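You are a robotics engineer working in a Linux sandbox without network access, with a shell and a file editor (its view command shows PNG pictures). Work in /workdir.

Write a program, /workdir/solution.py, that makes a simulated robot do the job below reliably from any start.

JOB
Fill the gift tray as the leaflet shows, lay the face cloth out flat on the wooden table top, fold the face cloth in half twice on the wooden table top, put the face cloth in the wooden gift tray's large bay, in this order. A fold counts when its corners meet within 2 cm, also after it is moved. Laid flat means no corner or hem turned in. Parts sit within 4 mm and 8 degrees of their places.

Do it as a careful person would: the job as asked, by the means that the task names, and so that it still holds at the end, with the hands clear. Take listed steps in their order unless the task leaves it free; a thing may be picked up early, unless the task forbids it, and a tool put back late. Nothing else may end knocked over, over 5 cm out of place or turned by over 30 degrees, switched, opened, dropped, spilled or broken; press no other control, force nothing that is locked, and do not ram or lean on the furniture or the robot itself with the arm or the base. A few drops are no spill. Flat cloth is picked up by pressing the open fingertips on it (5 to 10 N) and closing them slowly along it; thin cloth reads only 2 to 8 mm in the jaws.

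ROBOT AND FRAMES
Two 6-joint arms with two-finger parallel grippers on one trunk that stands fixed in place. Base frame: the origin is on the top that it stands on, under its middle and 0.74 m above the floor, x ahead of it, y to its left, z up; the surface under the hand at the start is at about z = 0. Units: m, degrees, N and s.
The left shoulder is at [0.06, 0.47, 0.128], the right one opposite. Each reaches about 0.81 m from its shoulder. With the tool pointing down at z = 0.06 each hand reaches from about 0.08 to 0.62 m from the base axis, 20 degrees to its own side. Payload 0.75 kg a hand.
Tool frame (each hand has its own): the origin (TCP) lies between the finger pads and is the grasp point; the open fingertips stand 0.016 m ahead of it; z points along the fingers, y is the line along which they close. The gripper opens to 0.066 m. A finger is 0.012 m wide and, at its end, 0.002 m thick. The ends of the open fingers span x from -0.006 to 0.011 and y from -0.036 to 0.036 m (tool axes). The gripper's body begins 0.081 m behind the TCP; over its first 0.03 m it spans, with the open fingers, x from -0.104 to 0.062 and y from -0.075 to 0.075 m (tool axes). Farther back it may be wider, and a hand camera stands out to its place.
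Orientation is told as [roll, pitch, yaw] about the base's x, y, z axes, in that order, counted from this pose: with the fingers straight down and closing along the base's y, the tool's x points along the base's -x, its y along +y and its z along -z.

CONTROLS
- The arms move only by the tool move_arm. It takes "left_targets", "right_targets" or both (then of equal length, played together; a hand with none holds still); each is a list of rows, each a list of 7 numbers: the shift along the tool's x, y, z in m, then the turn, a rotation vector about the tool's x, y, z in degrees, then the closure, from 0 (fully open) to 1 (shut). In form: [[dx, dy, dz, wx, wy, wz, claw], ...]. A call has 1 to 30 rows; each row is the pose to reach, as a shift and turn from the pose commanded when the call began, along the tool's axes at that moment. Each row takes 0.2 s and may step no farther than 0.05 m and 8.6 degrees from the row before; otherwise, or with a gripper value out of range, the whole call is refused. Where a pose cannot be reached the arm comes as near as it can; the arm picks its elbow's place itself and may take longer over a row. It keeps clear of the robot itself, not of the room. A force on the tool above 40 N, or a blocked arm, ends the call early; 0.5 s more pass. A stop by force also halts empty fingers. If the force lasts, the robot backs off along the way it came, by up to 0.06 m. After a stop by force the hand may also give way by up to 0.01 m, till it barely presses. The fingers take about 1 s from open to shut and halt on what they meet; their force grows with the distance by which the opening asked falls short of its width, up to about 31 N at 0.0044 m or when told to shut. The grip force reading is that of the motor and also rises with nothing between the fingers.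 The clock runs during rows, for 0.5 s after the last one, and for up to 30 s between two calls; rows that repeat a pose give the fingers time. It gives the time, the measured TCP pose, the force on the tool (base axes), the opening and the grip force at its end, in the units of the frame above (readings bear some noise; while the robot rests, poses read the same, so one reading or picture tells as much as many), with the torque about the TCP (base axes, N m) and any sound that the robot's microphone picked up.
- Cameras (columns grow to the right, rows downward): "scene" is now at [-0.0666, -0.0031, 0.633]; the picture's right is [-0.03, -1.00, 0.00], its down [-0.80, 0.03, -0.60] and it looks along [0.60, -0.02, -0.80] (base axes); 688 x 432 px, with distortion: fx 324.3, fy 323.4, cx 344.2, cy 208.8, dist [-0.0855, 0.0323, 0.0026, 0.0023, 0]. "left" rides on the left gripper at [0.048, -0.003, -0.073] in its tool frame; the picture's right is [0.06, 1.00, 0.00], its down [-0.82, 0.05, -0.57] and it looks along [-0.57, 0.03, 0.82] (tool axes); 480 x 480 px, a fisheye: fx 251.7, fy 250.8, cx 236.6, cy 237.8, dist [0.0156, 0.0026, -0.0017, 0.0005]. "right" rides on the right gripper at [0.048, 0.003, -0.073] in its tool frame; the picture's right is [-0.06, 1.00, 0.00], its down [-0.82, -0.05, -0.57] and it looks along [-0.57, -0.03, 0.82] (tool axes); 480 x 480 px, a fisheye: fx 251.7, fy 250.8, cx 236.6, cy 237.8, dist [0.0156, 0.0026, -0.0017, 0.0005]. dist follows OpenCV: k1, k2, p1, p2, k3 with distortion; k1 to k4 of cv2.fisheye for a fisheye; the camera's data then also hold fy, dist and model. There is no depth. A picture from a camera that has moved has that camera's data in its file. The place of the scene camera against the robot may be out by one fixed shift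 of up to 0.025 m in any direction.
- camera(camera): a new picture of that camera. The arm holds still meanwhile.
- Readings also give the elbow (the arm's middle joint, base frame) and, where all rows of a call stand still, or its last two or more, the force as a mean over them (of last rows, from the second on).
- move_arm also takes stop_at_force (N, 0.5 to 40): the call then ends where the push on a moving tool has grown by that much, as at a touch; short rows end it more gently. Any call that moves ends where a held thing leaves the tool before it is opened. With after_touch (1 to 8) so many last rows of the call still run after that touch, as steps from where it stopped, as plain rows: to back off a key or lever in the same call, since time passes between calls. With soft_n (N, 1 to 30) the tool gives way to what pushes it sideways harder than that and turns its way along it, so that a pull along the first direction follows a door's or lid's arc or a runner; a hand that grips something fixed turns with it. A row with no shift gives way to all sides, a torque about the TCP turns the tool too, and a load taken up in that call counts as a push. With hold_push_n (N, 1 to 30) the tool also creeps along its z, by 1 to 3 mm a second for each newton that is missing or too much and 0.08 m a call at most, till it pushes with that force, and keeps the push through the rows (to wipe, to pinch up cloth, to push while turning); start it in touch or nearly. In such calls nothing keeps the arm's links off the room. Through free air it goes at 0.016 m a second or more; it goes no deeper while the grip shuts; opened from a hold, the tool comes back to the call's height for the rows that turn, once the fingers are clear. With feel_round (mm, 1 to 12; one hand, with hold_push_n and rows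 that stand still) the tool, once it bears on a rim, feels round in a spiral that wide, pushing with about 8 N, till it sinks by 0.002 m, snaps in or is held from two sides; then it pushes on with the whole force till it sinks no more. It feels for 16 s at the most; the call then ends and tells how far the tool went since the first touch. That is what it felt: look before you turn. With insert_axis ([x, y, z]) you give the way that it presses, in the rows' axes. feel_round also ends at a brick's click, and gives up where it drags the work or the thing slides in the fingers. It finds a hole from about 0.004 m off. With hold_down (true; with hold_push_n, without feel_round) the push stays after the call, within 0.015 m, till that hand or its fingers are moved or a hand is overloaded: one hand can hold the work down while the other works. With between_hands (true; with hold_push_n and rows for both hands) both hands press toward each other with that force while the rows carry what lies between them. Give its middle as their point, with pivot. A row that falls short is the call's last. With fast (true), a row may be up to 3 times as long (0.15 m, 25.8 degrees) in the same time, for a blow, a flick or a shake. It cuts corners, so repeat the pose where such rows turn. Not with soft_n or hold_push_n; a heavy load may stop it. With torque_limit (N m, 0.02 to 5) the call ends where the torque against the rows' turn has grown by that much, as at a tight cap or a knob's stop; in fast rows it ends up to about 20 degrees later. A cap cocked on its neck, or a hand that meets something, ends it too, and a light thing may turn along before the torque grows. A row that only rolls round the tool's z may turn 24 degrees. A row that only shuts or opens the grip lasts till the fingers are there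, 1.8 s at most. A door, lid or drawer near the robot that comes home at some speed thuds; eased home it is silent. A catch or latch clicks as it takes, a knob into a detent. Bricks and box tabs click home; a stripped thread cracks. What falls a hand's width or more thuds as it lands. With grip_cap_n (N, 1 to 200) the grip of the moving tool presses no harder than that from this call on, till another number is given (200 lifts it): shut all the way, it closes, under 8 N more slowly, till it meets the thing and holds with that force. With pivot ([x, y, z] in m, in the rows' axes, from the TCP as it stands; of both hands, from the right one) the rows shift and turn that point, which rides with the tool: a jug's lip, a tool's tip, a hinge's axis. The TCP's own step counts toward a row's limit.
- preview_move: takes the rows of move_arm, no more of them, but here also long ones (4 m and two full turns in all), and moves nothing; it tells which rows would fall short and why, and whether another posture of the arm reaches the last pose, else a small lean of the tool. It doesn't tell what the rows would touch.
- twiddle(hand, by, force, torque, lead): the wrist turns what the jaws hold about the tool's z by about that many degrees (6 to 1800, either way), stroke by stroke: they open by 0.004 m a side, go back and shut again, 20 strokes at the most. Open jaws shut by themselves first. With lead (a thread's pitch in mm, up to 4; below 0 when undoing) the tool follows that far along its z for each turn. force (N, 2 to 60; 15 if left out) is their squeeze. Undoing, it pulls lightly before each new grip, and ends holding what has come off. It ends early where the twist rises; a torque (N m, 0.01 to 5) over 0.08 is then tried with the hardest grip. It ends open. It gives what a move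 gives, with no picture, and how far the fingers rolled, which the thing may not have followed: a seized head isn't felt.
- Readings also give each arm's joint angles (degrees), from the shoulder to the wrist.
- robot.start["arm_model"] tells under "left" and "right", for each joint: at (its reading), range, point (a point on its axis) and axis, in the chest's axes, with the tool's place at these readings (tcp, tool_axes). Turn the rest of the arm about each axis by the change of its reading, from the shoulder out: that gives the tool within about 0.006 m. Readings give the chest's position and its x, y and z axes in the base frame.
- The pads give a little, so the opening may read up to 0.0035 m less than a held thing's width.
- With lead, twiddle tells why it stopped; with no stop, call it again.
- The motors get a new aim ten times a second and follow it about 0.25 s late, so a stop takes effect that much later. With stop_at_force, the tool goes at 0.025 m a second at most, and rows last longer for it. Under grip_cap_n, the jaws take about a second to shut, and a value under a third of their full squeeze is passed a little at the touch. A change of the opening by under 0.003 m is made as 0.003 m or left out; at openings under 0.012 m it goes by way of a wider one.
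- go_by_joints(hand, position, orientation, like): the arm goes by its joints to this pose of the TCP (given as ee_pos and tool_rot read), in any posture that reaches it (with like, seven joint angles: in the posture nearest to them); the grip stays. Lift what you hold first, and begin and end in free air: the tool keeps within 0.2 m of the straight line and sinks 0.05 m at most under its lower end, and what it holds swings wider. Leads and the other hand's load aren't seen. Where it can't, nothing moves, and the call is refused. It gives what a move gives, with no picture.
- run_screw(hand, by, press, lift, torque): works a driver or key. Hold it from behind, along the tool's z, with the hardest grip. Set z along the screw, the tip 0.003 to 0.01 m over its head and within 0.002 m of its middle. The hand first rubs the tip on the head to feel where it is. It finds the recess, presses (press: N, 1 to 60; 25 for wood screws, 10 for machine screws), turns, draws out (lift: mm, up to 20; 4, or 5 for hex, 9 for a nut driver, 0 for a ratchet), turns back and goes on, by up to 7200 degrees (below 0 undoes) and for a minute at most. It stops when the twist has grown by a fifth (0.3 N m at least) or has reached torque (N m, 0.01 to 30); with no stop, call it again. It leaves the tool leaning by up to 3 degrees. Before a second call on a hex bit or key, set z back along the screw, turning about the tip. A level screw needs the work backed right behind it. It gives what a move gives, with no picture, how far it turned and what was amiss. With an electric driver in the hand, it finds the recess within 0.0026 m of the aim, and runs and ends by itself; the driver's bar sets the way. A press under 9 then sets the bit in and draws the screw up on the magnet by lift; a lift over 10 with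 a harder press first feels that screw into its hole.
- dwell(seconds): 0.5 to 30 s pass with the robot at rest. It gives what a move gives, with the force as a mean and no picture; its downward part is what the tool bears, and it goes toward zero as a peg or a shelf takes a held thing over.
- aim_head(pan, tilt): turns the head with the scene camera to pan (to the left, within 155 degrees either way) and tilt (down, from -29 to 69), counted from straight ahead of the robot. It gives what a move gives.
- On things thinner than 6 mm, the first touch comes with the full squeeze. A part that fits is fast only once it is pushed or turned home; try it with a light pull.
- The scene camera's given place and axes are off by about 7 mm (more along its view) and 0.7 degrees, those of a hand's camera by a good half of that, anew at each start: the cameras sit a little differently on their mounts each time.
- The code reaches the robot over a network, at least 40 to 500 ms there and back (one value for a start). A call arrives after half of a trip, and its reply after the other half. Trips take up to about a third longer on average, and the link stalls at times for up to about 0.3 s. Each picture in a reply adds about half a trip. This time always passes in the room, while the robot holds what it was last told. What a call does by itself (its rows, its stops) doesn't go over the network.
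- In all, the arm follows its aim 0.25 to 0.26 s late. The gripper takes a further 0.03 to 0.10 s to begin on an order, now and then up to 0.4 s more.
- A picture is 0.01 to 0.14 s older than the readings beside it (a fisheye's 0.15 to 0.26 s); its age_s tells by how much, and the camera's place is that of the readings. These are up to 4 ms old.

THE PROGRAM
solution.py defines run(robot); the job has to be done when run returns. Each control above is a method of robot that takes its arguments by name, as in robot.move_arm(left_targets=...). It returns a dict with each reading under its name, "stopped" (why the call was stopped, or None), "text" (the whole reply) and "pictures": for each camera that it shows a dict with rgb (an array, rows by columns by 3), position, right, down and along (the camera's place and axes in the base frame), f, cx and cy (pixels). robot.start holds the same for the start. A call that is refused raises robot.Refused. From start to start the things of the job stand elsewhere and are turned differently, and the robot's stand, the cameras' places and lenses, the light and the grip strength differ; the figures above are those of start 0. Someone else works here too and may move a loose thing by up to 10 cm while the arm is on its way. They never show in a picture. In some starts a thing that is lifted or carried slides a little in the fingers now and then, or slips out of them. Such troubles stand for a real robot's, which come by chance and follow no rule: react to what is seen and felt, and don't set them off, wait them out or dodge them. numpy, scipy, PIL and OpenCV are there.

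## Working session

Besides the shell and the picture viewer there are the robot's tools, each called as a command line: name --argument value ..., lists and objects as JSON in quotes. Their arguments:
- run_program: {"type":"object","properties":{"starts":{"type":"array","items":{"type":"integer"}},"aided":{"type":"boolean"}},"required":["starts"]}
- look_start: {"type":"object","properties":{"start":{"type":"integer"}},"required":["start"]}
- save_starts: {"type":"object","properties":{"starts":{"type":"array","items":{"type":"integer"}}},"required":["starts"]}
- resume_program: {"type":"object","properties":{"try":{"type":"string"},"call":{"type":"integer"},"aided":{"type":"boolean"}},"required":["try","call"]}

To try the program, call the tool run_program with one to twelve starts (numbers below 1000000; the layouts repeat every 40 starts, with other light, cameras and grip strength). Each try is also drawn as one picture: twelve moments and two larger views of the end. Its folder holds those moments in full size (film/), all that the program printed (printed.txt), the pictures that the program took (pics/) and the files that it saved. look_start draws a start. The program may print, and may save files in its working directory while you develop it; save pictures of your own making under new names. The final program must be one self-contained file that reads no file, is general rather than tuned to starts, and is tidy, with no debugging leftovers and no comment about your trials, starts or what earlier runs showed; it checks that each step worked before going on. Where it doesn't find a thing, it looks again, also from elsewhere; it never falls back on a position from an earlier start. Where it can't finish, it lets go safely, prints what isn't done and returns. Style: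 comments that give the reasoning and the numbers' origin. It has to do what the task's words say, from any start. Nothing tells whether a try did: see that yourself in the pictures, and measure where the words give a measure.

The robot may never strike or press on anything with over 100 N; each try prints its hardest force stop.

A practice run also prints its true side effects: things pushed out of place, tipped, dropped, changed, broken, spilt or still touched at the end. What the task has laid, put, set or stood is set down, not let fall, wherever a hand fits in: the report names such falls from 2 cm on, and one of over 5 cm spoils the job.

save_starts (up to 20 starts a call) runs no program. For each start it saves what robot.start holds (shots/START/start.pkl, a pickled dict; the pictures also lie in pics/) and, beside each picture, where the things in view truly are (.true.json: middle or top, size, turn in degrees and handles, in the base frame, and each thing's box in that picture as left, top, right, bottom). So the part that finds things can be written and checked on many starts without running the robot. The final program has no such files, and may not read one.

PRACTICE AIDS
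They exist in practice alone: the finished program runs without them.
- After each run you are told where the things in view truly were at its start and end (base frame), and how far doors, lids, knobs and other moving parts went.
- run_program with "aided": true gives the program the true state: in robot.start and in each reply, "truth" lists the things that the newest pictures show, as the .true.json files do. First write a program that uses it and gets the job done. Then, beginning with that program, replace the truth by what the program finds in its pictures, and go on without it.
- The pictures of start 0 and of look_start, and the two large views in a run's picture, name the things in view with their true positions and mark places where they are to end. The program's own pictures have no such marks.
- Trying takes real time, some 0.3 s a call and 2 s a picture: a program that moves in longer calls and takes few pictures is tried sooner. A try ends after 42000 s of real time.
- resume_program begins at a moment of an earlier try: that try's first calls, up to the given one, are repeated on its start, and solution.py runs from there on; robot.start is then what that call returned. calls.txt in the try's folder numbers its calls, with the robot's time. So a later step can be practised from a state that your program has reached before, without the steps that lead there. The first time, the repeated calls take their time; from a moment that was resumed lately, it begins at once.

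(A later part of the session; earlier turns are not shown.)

View /workdir/tmp/m.png

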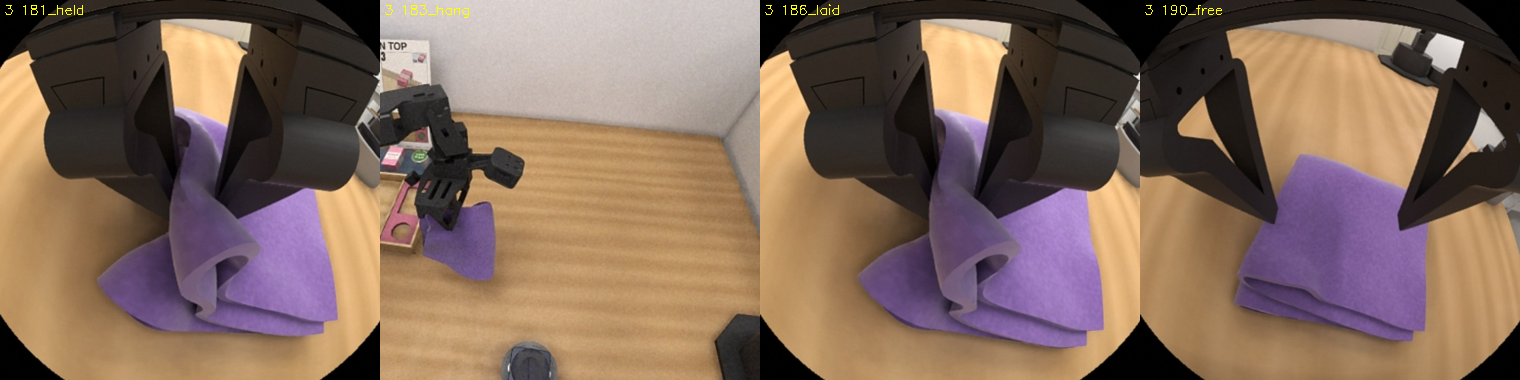

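```bash
cd /workdir; wc -l src/*.py; cat src/h_cloth.py
```

```text
   158 src/a_geom.py
   255 src/b_fit.py
    76 src/c_things.py
   237 src/d_arm.py
    81 src/dbgtools.py
   152 src/dev0.py
   122 src/e_cal.py
   115 src/exp.py
   249 src/f_parts.py
   132 src/g_outline.py
   318 src/h_cloth.py
  1638 src/prog.py
  3533 total
from g_outline import *
# ----------------------------------------------------------------------------
# The cloth: spread, folded toward the robot, folded from right to left, laid in the bay.
# ----------------------------------------------------------------------------
WORK_Y = -0.06              # middle line of the spread cloth: both hands reach all that they must from there
STAGE = vec(0.26, 0.04)     # where a corner is dragged to, within reach of both hands
PINCH_PUSH, PINCH_FORCE = 7, 14     # the full squeeze would leave lasting tucks; under 12 N the jaws stall
HEM_FORCE, HEM_OPENING = 10, 0.04
CORNER_OPENING = 0.048       # a narrower span of this stiff cloth doesn't buckle
HOVER = 0.07                # the fingertips' height for a look from the hand
# Round the second fold the outer layer's way is longer by pi times the layers' spacing, some 22 mm.
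# Shifting the first fold's upper layer by half of that shares it out between the two ends.
STAGGER = 0.011


def tips_at(xy, z, R):
    """The tool's pose that puts the middle of the fingertips there."""
    return pose(at(xy, z), R) @ pose(-FINGERTIP)


def tips_of(T):
    return apply(T, FINGERTIP)


def holds_cloth(arm):
    return 0.002 < arm.width < 0.025        # one pinched layer reads 4 to 6 mm, two read 8 to 13


class Folder:
    def __init__(self, body, filler):
        self.body, self.filler = body, filler
        self.left, self.right = body.arms
        self.sides = {self.left: 1, self.right: -1}

    # ---- seeing ----

    def overview(self, layers=1):
        park(self.body, *self.body.arms)
        view = self.body.look()
        outline = Outline(view, 0, layers * LAYER)
        note_cloth('over', view, outline)  #dbg
        return outline

    def close_up(self, arm, around, layers=1, floor=0.0, reach=0.11):
        view = self.body.look(arm)
        outline = Outline(view, floor, floor + layers * LAYER, around, reach)
        note_cloth(arm.side, view, outline)  #dbg
        return outline

    def corner_from(self, arm, xy, layers=1, floor=0.0):
        """The corner near xy as the hand itself sees it: its own errors then drop out of its moves."""
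        corner = self.close_up(arm, xy, layers, floor).corner_near(xy)
        if corner is None:
            raise Trouble("the face cloth's corner is not where it was")
        log('corner', arm.side, mm(corner.xy), 'from guess', mm(corner.xy - xy), '%.0f %.1f' % (corner.angle, 1000 * corner.rough))  #dbg
        return corner

    # ---- gripping ----

    def hover(self, spots, opening):
        """Brings the fingertips over their spots, {arm: (xy, yaw)}."""
        self.body.move({arm: [(tips_at(xy, z, down(yaw)), opening) for z in (0.10, HOVER)]
                        for arm, (xy, yaw) in spots.items()})

    def press(self, spots, height, push):
        """Presses the fingertips on their spots, where the cloth is that high.  Gives where they came down."""
        def lower(*heights, **options):
            self.body.move({arm: [(tips_at(xy, z, down(yaw)), None) for z in heights]
                            for arm, (xy, yaw) in spots.items()}, **options)

        lower(0.05, height + 0.014)
        self.body.settle(list(spots), 0.002, 4)
        lower(height - 0.002, step=0.006, touching=True)
        self.body.grip(spots, None, 5, hold_push_n=push)
        for arm, (xy, _) in spots.items(): log('landed', arm.side, mm(tips_of(arm.pose) - at(xy, 0)), STATE['reply'][arm.side + '_force'])  #dbg
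        return {arm: tips_of(arm.pose)[:2] for arm in spots}

    def pinch(self, arms, push=PINCH_PUSH, force=PINCH_FORCE):
        """Shuts the pressed fingers slowly and lifts what they have got off the table."""
        if self.body.grip(arms, 0, 5, hold_push_n=push, grip_cap_n=force):
            self.body.grip(arms, 0, hold_push_n=push)       # the buckling cloth can pass for a slip
        for arm in arms: log('pinched', arm.side, 'w %.4f' % arm.width, mm(tips_of(arm.pose)), STATE['reply'][arm.side + '_finger_force'])  #dbg
        self.body.lift(arms, 0.012)

    def carry(self, paths, step=0.025, touching=False):
        """Moves the hands that hold the cloth through their poses, {arm: [pose, ...]}."""
        goals = {arm: [(T, None) for T in path] for arm, path in paths.items()}
        if not all(map(holds_cloth, paths)) or self.body.move(goals, step, touching=touching):
            raise Trouble('the face cloth was not held')

    def release(self, arms, opening, step=0.025):
        self.body.grip(arms, opening)
        self.body.move({arm: [(pose(UP * 0.06) @ arm.aim, None)] for arm in arms}, step)

    def take_hem(self, ends, across):
        """Both hands pinch the hem between two corners, {arm: xy}; the cloth lies toward `across` of it.

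        The outer finger comes down just beside the hem.  The inner one doesn't slip on the cloth, so its
        spot is what the jaws hold.  Gives that spot from each corner: along the hem to the left, and across.
        """
        def axes():
            along = unit(ends[self.left] - ends[self.right])
            return np.array([along, left_of(along) * np.sign(left_of(along) @ across)])

        def spots():
            return {arm: (ends[arm] + (-0.022 * side, 0.014) @ axes(), heading(-side * axes()[0]))
                    for arm, side in self.sides.items()}

        self.hover(spots(), HEM_OPENING)
        ends = {arm: self.corner_from(arm, xy).xy for arm, xy in ends.items()}
        landed = self.press(spots(), LAYER, PINCH_PUSH)
        held = {arm: axes() @ (landed[arm] - ends[arm]) + (0, arm.width / 2) for arm in ends}
        self.pinch(list(ends), force=HEM_FORCE)
        return held

    # ---- spreading ----

    def set_down(self, ends, opening):
        """Lays what is pinched on the table, {arm: (xy, yaw, shift)}, and undoes the pinch in touch,
        which irons its crease out.  The hand shifts meanwhile, so that a hem's inner finger stays at rest."""
        self.carry({arm: [tips_at(xy, 0.003, down(yaw))] for arm, (xy, yaw, _) in ends.items()}, 0.008, touching=True)
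        self.body.move({arm: [(tips_at(xy + shift, 0.003, down(yaw)), opening)]
                        for arm, (xy, yaw, shift) in ends.items()}, rows=6, touching=True)
        self.body.lift(ends, 0.04)

    def drag(self, corner):
        """Draws the cloth by a corner to where both hands reach it.  The pinch goes across the
        diagonal, since that also throws small flaps open."""
        arm, yaw = self.right, heading(corner.inward)
        self.hover({arm: (corner.inside(0.038), yaw)}, CORNER_OPENING)
        corner = self.corner_from(arm, corner.xy)
        start = self.press({arm: (corner.inside(0.038), yaw)}, LAYER, PINCH_PUSH)[arm]
        self.pinch([arm])
        note_head(self.body, 'pinched0')  #dbg
        self.carry({arm: [tips_at(xy, z, down(yaw)) for xy, z in ((start, 0.03), (STAGE, 0.03), (STAGE, 0.016))]})
        self.set_down({arm: (STAGE, yaw, np.zeros(2))}, CORNER_OPENING)

    def spread(self, first, second):
        """Lifts the cloth by the hem between two corners till it hangs, and lays it down toward the robot."""
        held = self.take_hem({self.left: first.xy, self.right: second.xy}, first.inward + second.inward)
        half = (SIDE + held[self.left][0] - held[self.right][0]) / 2 - 0.003

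        def both(*way):     # x, z and lean of the fingertips; the lean lets the arms reach high enough
            return {arm: [tips_at((x, WORK_Y + side * half), z, down(-90 * side, lean, -45 * side)) for x, z, lean in way]
                    for arm, side in self.sides.items()}

        self.carry(both((0.27, 0.06, 0), (0.40, 0.315, 40), (0.49, 0.315, 45)))
        self.body.look(); rel('hung')  #dbg
        self.carry(both((0.48, 0.275, 45), (0.40, 0.24, 40)))
        self.body.look(); rel('trail')  #dbg
        self.carry(both((0.27, 0.07, 20), (0.20, 0.016, 0)))
        self.set_down({arm: (vec(0.19, WORK_Y + side * half), -90 * side, vec(-HEM_OPENING / 2, 0))
                       for arm, side in self.sides.items()}, HEM_OPENING)

    def free_edges(self, outline):
        """Pairs of corners that have one whole edge of the cloth between them, counter-clockwise."""
        return [(a, b) for a in outline.corners for b in outline.corners
                if 0.8 < np.linalg.norm(b.xy - a.xy) / SIDE < 1.08
                and min(a.edges[0] @ unit(b.xy - a.xy), b.edges[1] @ unit(a.xy - b.xy)) > 0.9
                and outline.deviation(a.xy, b.xy) < 0.03]

    def can_take(self, arm, corner):
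        return all(arm.reaches(tips_at(corner.inside(0.035), z, down(heading(corner.inward)))) for z in (0, 0.10))

    def flatten(self):
        """One step toward a flat cloth.  True if it lies flat already."""
        outline = self.overview()
        edges = sorted(self.free_edges(outline), key=lambda e: -unit(e[1].xy - e[0].xy) @ (0, -1))
        log('flatten', len(outline.corners), len(edges), '%.4f' % outline.area, mm([np.linalg.norm(a.xy - b.xy) for a, b in edges]))  #dbg
        lengths = [np.linalg.norm(a.xy - b.xy) for a, b in edges]
        if len(edges) == 4 and min(lengths) > 0.955 * max(lengths):     # a tucked corner shortens an edge by 7 % or more
            return True
        edges = [(a, b) for a, b in edges if (b.xy - a.xy)[1] < -0.1
                 and self.can_take(self.left, a) and self.can_take(self.right, b)]
        corners = [c for c in outline.corners if self.can_take(self.right, c) and c.inward @ (STAGE - c.xy) < 0.08]
        if edges:
            self.spread(*edges[0])
        elif corners:
            self.drag(min(corners, key=lambda c: c.inward @ (STAGE - c.xy)))
        return False

    # ---- folding ----

    def swing(self, starts, ends, stations):
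        """Carries the held edge over an arc; stations are (share of the way, the fingertips' height)."""
        self.carry({arm: [tips_at(starts[arm] + u * (ends[arm] - starts[arm]), z, arm.aim[:3, :3]) for u, z in stations]
                    for arm in starts})

    def unroll(self, arms, onward, opening):
        """Opens the jaws on a finished fold.  The inner finger keeps its place, lest it drag the layers."""
        self.body.move({arm: [(pose(at(onward * (opening - arm.width) / 2, 0)) @ arm.aim, opening)] for arm in arms},
                       rows=6, touching=True)
        self.body.move({arm: [(pose(UP * 0.06) @ arm.aim, None)] for arm in arms}, 0.02)

    def fold_first(self, corners):
        """Both hands bring the far edge onto the near one."""
        near, far = ({self.left: corners[i], self.right: corners[j]} for i, j in ((0, 1), (3, 2)))
        back = unit(corners[0] - corners[3])
        held = self.take_hem(far, back)

        def ends():
            along = unit(near[self.left] - near[self.right])
            return {arm: near[arm] + (held[arm][0] + STAGGER) * along - held[arm][1] * left_of(along) for arm in near}

        starts = {arm: tips_of(arm.aim)[:2] for arm in far}
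        self.swing(starts, ends(), ((0.05, 0.03), (0.25, 0.08), (0.5, 0.095), (0.7, 0.08)))
        near = {arm: self.corner_from(arm, xy).xy for arm, xy in near.items()}      # the lifting may have drawn them along
        self.swing(starts, ends(), ((1, 0.028), (1, 0.012)))
        self.body.settle(self.body.arms, 0.0015, 3)
        for arm in near: log('fold1 held', mm(held[arm]), 'end err', mm(tips_of(arm.pose) - at(ends()[arm], 0.012)))  #dbg
        self.body.look(); rel('laid1')  #dbg
        self.unroll(self.body.arms, back, 0.046)

    def fold_second(self, corners):
        """The right hand brings the middle of the right end, both layers, onto the left end."""
        arm, opening, middle = self.right, 0.053, 0.072
        along = unit(corners[0] - corners[1])
        ahead = -left_of(along)

        def end_seen(corner, outward):
            """The point of an end that lies `middle` ahead of its open corner."""
            outline = self.close_up(arm, corner + middle * ahead, 2, reach=0.13)
            inner = corner + 0.022 * (ahead - outward)
            inner += (middle - outline.extent(inner, -ahead, 0.012)) * ahead - 0.015 * outward
            log('  end', mm(inner + outline.extent(inner, outward, 0.015) * outward))  #dbg
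            return inner + outline.extent(inner, outward, 0.015) * outward

        self.hover({arm: (corners[1] + middle * ahead + 0.025 * along, heading(ahead))}, opening)
        right_end = end_seen(corners[1], -along)
        landed = self.press({arm: (right_end + 0.025 * along, heading(ahead))}, 2 * LAYER, PINCH_PUSH)[arm]
        held = landed - right_end + (arm.width / 2 + 0.008) * along
        held -= 2 * (held @ along) * along      # mirrored by the fold
        self.pinch([arm])
        left_corner = corners[0] - 0.01 * along      # the pinch draws the cloth along
        self.swing({arm: landed}, {arm: left_corner + middle * ahead + held}, ((0.05, 0.03), (0.25, 0.08), (0.55, 0.09)))
        end = end_seen(left_corner, along) + held
        self.swing({arm: landed}, {arm: end}, ((0.75, 0.072), (1, 0.038), (1, 0.02)))
        self.body.settle([arm], 0.0015, 3)
        log('fold2 held', mm(held), 'end', mm(end), 'end err', mm(tips_of(arm.pose) - at(end, 0.02)))  #dbg
        self.body.look(); rel('laid2')  #dbg
        self.unroll([arm], along, FULL_OPENING)

    # ---- into the tray ----

    def bay_corner(self):
        """The nearer corner between the bay's high walls, and the diagonal from it."""
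        tray = self.filler.tray
        side = np.sign(tray[0, 1])
        return apply(tray, vec(-0.144, -0.099 * side, 0))[:2], tray[:2, :2] @ unit((1, side))

    def stow(self, corners):
        """Takes the four corners between the jaws, so that no layer can slide, and lays the stack in the bay."""
        arm, depth = self.left, 0.032
        inward = unit(corners[2] - corners[0])
        self.hover({arm: (corners[0] + depth * inward, heading(inward))}, FULL_OPENING)
        start = self.corner_from(arm, corners[0], 4).xy + depth * inward
        self.press({arm: (start, heading(inward))}, LAYER, 4)
        self.pinch([arm], 4)
        corner, diagonal = self.bay_corner()
        end, R, R1 = corner + (depth + 0.018) * diagonal, down(heading(inward)), down(heading(diagonal))
        # It is peeled up toward its far corner, and laid down the other way round.
        self.carry({arm: [tips_at(start + 0.01 * inward, 0.06, R), tips_at(start + 0.05 * inward, 0.15, R),
                          tips_at((0.26, 0.08), 0.23, R), tips_at((0.28, 0.15), 0.27, R),
                          tips_at(end + 0.17 * diagonal, 0.27, R1)]}, 0.022)
        self.body.look(); rel('hang')  #dbg
        self.carry({arm: [tips_at(end + ahead * diagonal, z, R1) for ahead, z in
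                          ((0.17, 0.20), (0.10, 0.15), (0.03, 0.06), (0, 0.025), (0, 0.012))]}, 0.014)
        self.release([arm], 0.05, 0.006)
        self.body.look(arm); rel('stowed'); checkpoint('stowed', self.body, self, end - depth * diagonal)  #dbg
        self.square_up(end - depth * diagonal)

    def square_up(self, xy):
        """Slides the stack into the bay's corner, whose walls line its layers up."""
        body, arm = self.body, self.left
        corner, diagonal = self.bay_corner()
        R = down(heading(diagonal))
        if variant() % 2:
            start, end, z, opening = corner + 0.10 * diagonal, corner + 0.068 * diagonal, FLOOR + 0.014, 0.03
        else:
            start, end, z, opening = corner + 0.215 * diagonal, corner + 0.168 * diagonal, FLOOR + 0.004, FULL_OPENING
        body.go(arm, tips_at(start, 0.06, R), opening=opening)
        body.settle([arm], 0.002, 3)
        body.go(arm, *[tips_at(spot, z, R) for spot in (start, end)], step=0.005, touching=True)
        body.look(); rel('pushed%d' % (variant() % 2))  #dbg
        body.go(arm, pose(UP * 0.04) @ arm.pose, step=0.005)

    # ---- the whole ----

    def let_go(self):
        """Sets down whatever the hands still hold, and takes them clear."""
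        arms = [arm for arm in self.body.arms if holds_cloth(arm)]
        if arms:
            self.body.move({arm: [(pose(UP * min(0, 0.02 - tips_of(arm.pose)[2])) @ arm.pose, None)] for arm in arms},
                           0.02, touching=True)
        self.release(self.body.arms, CORNER_OPENING)

    def fold_and_stow(self):
        steps = [(self.fold_first, (SIDE, SIDE), 1), (self.fold_second, (0.147, SIDE), 2), (self.stow, (0.147, 0.15), 4)]
        done = None         # how many of these steps are done; None till the cloth is flat
        for _ in range(12):
            try:
                if done is None:
                    done = 0 if self.flatten() else None
                    continue
                step, size, layers = steps[done]
                corners = self.overview(layers).rectangle(*size, 0.025)
                rel('step%d' % done); checkpoint('step%d' % done, self.body, self, corners)  #dbg
                if corners is None:
                    done = None
                    continue
                step(corners)
                done += 1
                if done == len(steps):
                    return
            except Trouble as trouble:
                log('TROUBLE', trouble)  #dbg
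                self.let_go()
        raise Trouble('the face cloth is not done')
```

```bash
cd /workdir; cat src/d_arm.py src/e_cal.py
```

```text
from c_things import *
# ----------------------------------------------------------------------------
# The arms.  All planning is done in true poses; an Arm turns them into commands,
# allowing for its joints' zero errors, their sag and their friction.
# ----------------------------------------------------------------------------
UPPER_ARM, FOREARM, HAND = vec(0.06, 0, 0.30), 0.30, 0.20       # links, from robot.start["arm_model"]
JOINT_LOW, JOINT_HIGH = vec(-170, -100, 12, -170, -100, -170), vec(170, 68, 172, 170, 122, 170)
WRIST_TO_TOOL = vec([0, 0, 1], [0, 1, 0], [-1, 0, 0])
FRICTION = vec(0.15, 0.5, 0.35, 0.25, 0.25, 0.2)    # degrees that each joint trails its aim, rather less than more
FULL_OPENING = 0.066
FINGERTIP = vec(0.003, 0, 0.016)                    # middle of the fingers' ends, tool frame


class Trouble(Exception):
    """A step can't go on as planned."""


def claw_for(opening):
    return float(np.clip(1 - opening / FULL_OPENING, 0, 1))


def lost_hold(stopped):
    return bool(stopped) and 'left the' in stopped


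def forward(shoulder, q):
    R = turn([0, 0, q[0]]) @ turn([0, q[1], 0])
    p = shoulder + R @ UPPER_ARM
    R = R @ turn([0, q[2] - 90, 0])
    p = p + FOREARM * R[:, 0]
    R = R @ Rotation.from_euler('XYX', q[3:], degrees=True).as_matrix()
    return pose(p + HAND * R[:, 0], R @ WRIST_TO_TOOL)


def inverse(shoulder, T):
    """Joint angles (elbow up) for a tool pose; beyond reach the arm comes out stretched."""
    w = T[:3, 3] - HAND * T[:3, 2] - shoulder
    upper, d = np.linalg.norm(UPPER_ARM), np.linalg.norm(w)
    rise = np.degrees(np.arcsin(w[2] / d))
    a, b = (np.degrees(np.arccos(np.clip((u * u + d * d - v * v) / (2 * u * d), -1, 1)))
            for u, v in ((upper, FOREARM), (FOREARM, upper)))
    q0, q1 = heading(w), heading(UPPER_ARM[::2]) - rise - a
    q2 = 90 - q1 + b - rise
    M = (turn([0, 0, q0]) @ turn([0, q1 + q2 - 90, 0])).T @ T[:3, :3] @ WRIST_TO_TOOL.T
    wrist = np.arctan2(M[1, 0], -M[2, 0]), np.arccos(np.clip(M[0, 0], -1, 1)), np.arctan2(M[0, 1], M[0, 2])
    return np.r_[q0, q1, q2, np.degrees(wrist)]


class Arm:
    def __init__(self, side, start):
        self.side = side
        self.shoulder = vec(0.06, 0.47 if side == 'left' else -0.47, 0.128)
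        self.zero_errors, self.shift = np.zeros(6), np.zeros(3)     # found by calibrate()
        self.sag = np.zeros(6)                                      # learnt from every free move
        self.update(start)
        self.command, self.claw = self.read, claw_for(self.width)
        self.aim = self.pose
        self.told_mount = np.linalg.inv(self.read) @ View(start['pictures'][side]).told
        self.mount = self.told_mount

    def update(self, reply):
        self.read = pose(reply[self.side + '_ee_pos'], tool_axes(reply[self.side + '_tool_rot']))
        self.width, self.angles = reply[self.side + '_grip_width'], reply[self.side + '_joint angles']

    def true(self, read):
        return pose(self.shift) @ forward(self.shoulder, inverse(self.shoulder, read) + self.zero_errors)

    @property
    def pose(self):
        return self.true(self.read)

    def joints(self, T):
        """What the joints read when the tool is truly at T."""
        return inverse(self.shoulder, pose(-self.shift) @ T) - self.zero_errors

    def reaches(self, T):
        """An elbow opened to the limit above leaves room for sag; the stretched arm reads 11.3."""
        q = self.joints(T)
        return bool(np.all((q > JOINT_LOW) & (q < JOINT_HIGH)) and q[2] > 24)

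    def way(self, T0, T):
        """The shift and turn from T0 to T; the long way round if the wrist's stop bars the short one."""
        d = offset(T, T0)
        if abs((self.joints(T) - self.joints(T0))[5] - d[3:] @ T0[:3, 2]) > 180:
            d[3:] -= 360 * unit(d[3:])
        return d

    def commands(self, poses):
        """Commands that lead each joint by its friction, in the direction that it has to go."""
        q = inverse(self.shoulder, self.read)
        lead = np.clip(inverse(self.shoulder, self.command) - q - self.sag, -FRICTION, FRICTION)
        out = []
        for T in poses:
            if not self.reaches(T):
                raise Trouble('the %s hand cannot reach %s' % (self.side, T[:3, 3].round(2)))
            q, before = self.joints(T), q
            lead = np.clip(lead + 4 * (q - before), -FRICTION, FRICTION)
            out.append(forward(self.shoulder, q + self.sag + lead))
        return out

    def learn_sag(self):
        """What a joint at rest in free air trails by beyond its friction is sag."""
        trail = inverse(self.shoulder, self.command) - inverse(self.shoulder, self.read)
        self.sag = np.clip(np.clip(self.sag, trail - FRICTION, trail + FRICTION), -3, 3)

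    def fingers(self, tool=None):
        """The fingers as part of a scene: first their tips, then the rest."""
        tool = self.pose if tool is None else tool
        return [(finger_model(self.width, *span), tool) for span in ((-0.025, 0.016), (-0.06, -0.025))]


class Body:
    """The robot: both arms, their moves and the cameras."""

    def __init__(self, robot):
        self.robot = robot
        self.left, self.right = self.arms = Arm('left', robot.start), Arm('right', robot.start)
        self.scene_pose = None
        self.at_rest = True

    def hear(self, reply):
        for arm in self.arms:
            arm.update(reply)
            if lost_hold(reply.get('stopped')):     # this ends both arms' commands where the tools are
                arm.command, arm.aim = arm.read, arm.pose
        return reply

    def move(self, goals, step=0.04, rows=1, touching=False, **options):
        """Runs the arms through their waypoints together.  Gives why the move was stopped, or None.

        goals: {arm: [(pose or None, opening or None), ...]}, None keeping what is.
        """
        paths = {arm: [(arm.aim, arm.claw)] for arm in goals}
        for waypoints in zip(*goals.values()):
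            legs = []
            for (arm, path), (T, opening) in zip(paths.items(), waypoints):
                T0, claw0 = path[-1]
                legs.append((path, T0, claw0, np.zeros(6) if T is None else arm.way(T0, T),
                             0 if opening is None else claw_for(opening) - claw0))
            # Rows may be 0.05 m and 8.6 degrees; the margin is for the friction lead.
            n = int(np.ceil(max([rows] + [max(np.linalg.norm(d[:3]) / step, np.linalg.norm(d[3:]) / 6.5) - 1e-6
                                          for _, _, _, d, _ in legs])))
            for path, T0, claw0, d, closing in legs:
                path += [(nudged(T0, d * k / n), claw0 + closing * k / n) for k in range(1, n + 1)]
        plans = {arm: list(zip(arm.commands([T for T, _ in path[1:]]), path[1:])) for arm, path in paths.items()}
        for first in range(0, len(next(iter(plans.values()))), 30):
            stopped = self.play({arm: plan[first:first + 30] for arm, plan in plans.items()}, options)
            if stopped:
                return stopped
        if not touching:
            for arm in goals:
                arm.learn_sag()
        return None

    def play(self, plans, options):
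        """One call of move_arm.  Rows count from the commanded pose, so that is kept track of."""
        targets = {}
        for arm, plan in plans.items():
            steps = [(np.linalg.inv(arm.command) @ command, claw) for command, (_, claw) in plan]
            targets[arm.side + '_targets'] = [
                np.r_[D[:3, 3], rotvec_of(D[:3, :3]), np.clip(claw, 0, 1)].tolist() for D, claw in steps]
        stopped = self.hear(self.robot.move_arm(**targets, **options))['stopped']
        self.at_rest = False
        for arm, plan in plans.items():
            arm.claw = plan[-1][1][1]
            if not stopped:
                arm.command, (arm.aim, _) = plan[-1]
            elif not lost_hold(stopped):
                # Other stops leave the command on its way, level with where the tool has got to.
                way = [arm.command] + [command for command, _ in plan]
                way = [nudged(a, offset(b, a) * u) for a, b in zip(way, way[1:]) for u in np.linspace(0, 1, 5)]
                arm.command = min(way, key=lambda T: np.linalg.norm(T[:3, 3] - arm.read[:3, 3]))
                arm.aim = arm.pose
            log('   %s %s aim %s err %s w %.4f %s' % (arm.side[0], len(plan), mm(arm.aim[:3, 3]), mmdeg(offset(arm.pose, plan[-1][1][0])), arm.width, (stopped or '')[:150]))  #dbg
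        return stopped

    def go(self, arm, *poses, opening=None, **options):
        return self.move({arm: [(T, opening) for T in poses]}, **options)

    def settle(self, arms, within=0.001, tries=8):
        """Repeats the aims till friction has let the tools get there."""
        for _ in range(tries):
            gaps = {arm: offset(arm.pose, arm.aim) for arm in arms}
            off = [arm for arm, d in gaps.items() if np.linalg.norm(d[:3]) > within or np.linalg.norm(d[3:]) > 0.8]
            if any(np.linalg.norm(gaps[arm][:3]) > 0.02 for arm in off):
                raise Trouble('an arm is held up')      # pushing on would only press harder
            if not off or self.move({arm: [(None, None)] for arm in off}):
                return

    def grip(self, arms, opening, rows=1, **options):
        """Moves the fingers alone, so that a tool in touch keeps its push."""
        targets = {}
        for arm in arms:
            claws = np.linspace(arm.claw, arm.claw if opening is None else claw_for(opening), rows + 1)[1:]
            arm.claw = claws[-1]
            targets[arm.side + '_targets'] = [[0] * 6 + [float(claw)] for claw in claws]
        stopped = self.hear(self.robot.move_arm(**targets, **options))['stopped']
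        self.at_rest = False
        return stopped

    def rejoin(self, arm, T):
        """A short free move by joints.  Unlike rows it names its end outright, so it settles the
        commanded pose, which stops and pressing leave uncertain by a centimetre.  False if refused."""
        [command] = arm.commands([T])
        angles = Rotation.from_matrix(command[:3, :3] @ FINGERS_DOWN).as_euler('xyz', degrees=True)
        try:
            stopped = self.hear(self.robot.go_by_joints(hand=arm.side, position=command[:3, 3].tolist(),
                                                        orientation=angles.tolist(), like=arm.angles))['stopped']
        except self.robot.Refused:      # as when the hands are close together
            return False
        self.at_rest = False
        arm.command, arm.aim = (arm.read, arm.pose) if stopped else (command, T)
        log('   %s rejoin aim %s err %s w %.4f %s' % (arm.side[0], mm(T[:3, 3]), mmdeg(offset(arm.pose, T)), arm.width, (stopped or '')[:150]))  #dbg
        return True

    def lift(self, arms, height):
        """Takes the hands up out of a touch, which has shifted their commands by an unknown height."""
        arms = [arm for arm in arms if not self.rejoin(arm, pose(UP * height) @ arm.pose)]
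        if arms and not self.move({arm: [(pose(UP * (height + 0.01)) @ arm.pose, None)] for arm in arms}, touching=True):
            for arm in arms:
                shift = pose(UP * (arm.pose - arm.aim)[2, 3])
                arm.command, arm.aim = shift @ arm.command, shift @ arm.aim

    def look(self, arm=None):
        """A balanced picture, from a hand or else the head, with its camera's true pose."""
        if not self.at_rest and arm:        # a hand's picture is up to 0.26 s old
            self.hear(self.robot.dwell(seconds=0.5))
            self.at_rest = True
        name = arm.side if arm else 'scene'
        view = View(self.robot.camera(camera=name)['pictures'][name])
        if arm:
            view.read = view.told @ np.linalg.inv(arm.told_mount)
            view.tool = arm.true(view.read)
            view.T = view.tool @ arm.mount
        elif self.scene_pose is not None:
            view.T = self.scene_pose
        return balance(view)
from d_arm import *
# ----------------------------------------------------------------------------
# Calibration.  Fingers and cameras lie millimetres and degrees from where they
# are read, but the pockets leave little more than 1 mm a side.  The tray, whose
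# shape is known, serves as the target for all three cameras.
# ----------------------------------------------------------------------------
HEAD = dict(pan=8, tilt=55)     # shows the tray and the whole free table at once
REST = {'left': pose((0.31, 0.60, 0.24), down(0)), 'right': pose((0.33, -0.52, 0.26), down(0))}


def park(body, *arms):
    """Takes the hands up and aside, out of the head camera's way."""
    goals = {}
    for arm in [arm for arm in arms if arm.aim is not REST[arm.side]]:
        up = arm.aim.copy()
        up[2, 3] = max(up[2, 3], 0.14)
        goals[arm] = [(up if arm.reaches(up) else None, None), (REST[arm.side], None)]
    if goals and body.move(goals):
        raise Trouble('an arm is held up')
    for arm in goals:
        body.rejoin(arm, REST[arm.side])


def find_tray(view, rest=()):
    """The tray's pose by the view's camera pose; that may be well off, so the tray may come out tilted."""
    T, share = search(view, TRAY, (0.004, 0.03), range(0, 360, 10), list(rest), tilt=4, rise=0.015)
    return T if share > 0.4 else None


def levelled(T):
    return flat_pose(T[:2, 3], 0, yaw_of(T))


def find_mount(arm, view):
    """Where the camera sits on its hand, from where it sees the fingertips."""
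    fingers = arm.fingers(view.tool)

    def mount(x):
        return pose(x) @ arm.told_mount

    x, [(share, _)] = fit([view], lambda x: [(view.tool @ mount(x), fingers)], [0.005] * 3, (30, 20, 12, 6, 3, 2))
    log('mount', arm.side, mm(x), '%.2f' % share); keep(view, fingers, 'mount')  #dbg
    if share > 0.6:
        arm.mount = mount(x)
    view.T = view.tool @ arm.mount
    return share > 0.6


def solve_errors(body, tray, head, shots):
    """Fits the tray's pose, the head camera's and the arms' errors to the head's view and the hands' shots.

    Gives the tray's pose, or None if the pictures don't agree, as when it was moved between them.
    """
    mounts = {arm: arm.mount for arm in body.arms}
    views = [head] + [view for _, view in shots]
    fingers = [arm.fingers(np.eye(4)) for arm, _ in shots]
    # Tray: shift, turn.  Head: shift, turn.  Each arm: joint zeros, a shift, the camera's turn
    # about the fingertips and its remaining shift.
    spread = np.r_[0.03, 0.03, 2, [0.015] * 3, [0.7] * 3,
                   np.tile([1, 0.5, 0.5, 2.5, 2, 2] + [0.003] * 3 + [0.4] * 3 + [0.0004] * 3, 2)]

    def arrange(x):
        placed = (TRAY, nudged(tray, np.r_[x[:2], 0, 0, 0, x[2]]))
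        for arm, e in zip(body.arms, x[9:].reshape(2, -1)):
            arm.zero_errors, arm.shift = e[:6], e[6:9]
            arm.mount = nudged(pose(FINGERTIP), np.r_[e[12:], e[9:12]]) @ pose(-FINGERTIP) @ mounts[arm]
        tools = [arm.true(view.read) for arm, view in shots]
        return [(nudged(head.told, x[3:9]), [placed])] + [
            (tool @ arm.mount, [placed] + [(model, tool) for model, _ in own])
            for tool, (arm, _), own in zip(tools, shots, fingers)]

    # First bring the pink insert to where each picture shows it (to 3 pixels), then fit the edges.
    seen = [view.project(apply(match(view, TRAY, [tray], [], 45)[0], TRAY.pivot)) for view in views]

    def coarse(z):
        gaps = [view.project(apply(scene[0][1], TRAY.pivot), camera) - pixel
                for view, (camera, scene), pixel in zip(views, arrange(z * spread), seen)]
        return np.r_[np.ravel(gaps) / 3, z]

    start = least_squares(coarse, np.zeros(len(spread)), loss='soft_l1', max_nfev=15).x * spread
    x, met = fit(views, arrange, spread, (10, 6, 4, 2, 2), start)
    for i, (view, (_, scene)) in enumerate(zip(views, arrange(x))): keep(view, scene, 'cal%d' % i)  #dbg
    agreed = min(share for share, _ in met) > 0.45
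    body.scene_pose, [(_, tray)] = arrange(x * agreed)[0]
    for arm in body.arms:
        arm.aim = arm.pose
        log('cal', arm.side, arm.zero_errors.round(1), mm(arm.shift), mmdeg(offset(arm.mount, arm.told_mount)))  #dbg
    log('met', ' '.join('%.2f/%d' % m for m in met), 'tray', mm(tray[:2, 3]), '%.1f' % yaw_of(tray), 'head', mmdeg(x[3:9]))  #dbg
    return tray if agreed else None


def calibrate(body):
    """Finds the true poses of hands and cameras.  Gives the tray's pose."""
    left, right = body.arms
    park(body, left, right)
    for pan in (HEAD['pan'], HEAD['pan'], 35, -25):
        body.robot.aim_head(pan=pan, tilt=HEAD['tilt'])
        body.scene_pose = None
        tray = find_tray(body.look())
        if tray is None:
            continue
        tray = levelled(tray)
        x, y = apply(tray, TRAY.pivot / 2)[:2]
        # Views from several sides tell the joints' errors apart; the last ones are from where the cloth is folded.
        stations = {left: [((x - 0.02, y, 0.20), down(0)), ((x, y + 0.06, 0.17), down(-70)),
                           ((x - 0.03, y - 0.03, 0.15), down(0, 15)), ((x, y - 0.12, 0.17), down(60)),
                           ((0.26, 0.10, 0.16), down(70))],
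                    right: [((0.36, -0.08, 0.24), down(95, 15, 95)), ((0.27, 0.04, 0.19), down(85, 10, 85)),
                            ((0.18, -0.04, 0.25), down(70, 10, 70))]}
        shots, mounted = [], set()
        for arm in body.arms:
            for T in [pose(p, R) for p, R in stations[arm] if arm.reaches(pose(p, R))]:
                body.go(arm, T, opening=FULL_OPENING)
                shots.append((arm, body.look(arm)))
                if arm not in mounted and find_mount(*shots[-1]):
                    mounted.add(arm)
            park(body, arm)
        body.robot.aim_head(**HEAD)
        tray = solve_errors(body, tray, body.look(), shots) if len(mounted) == 2 else None
        if tray is not None:
            return tray
    raise Trouble('the gift tray was not found')
```

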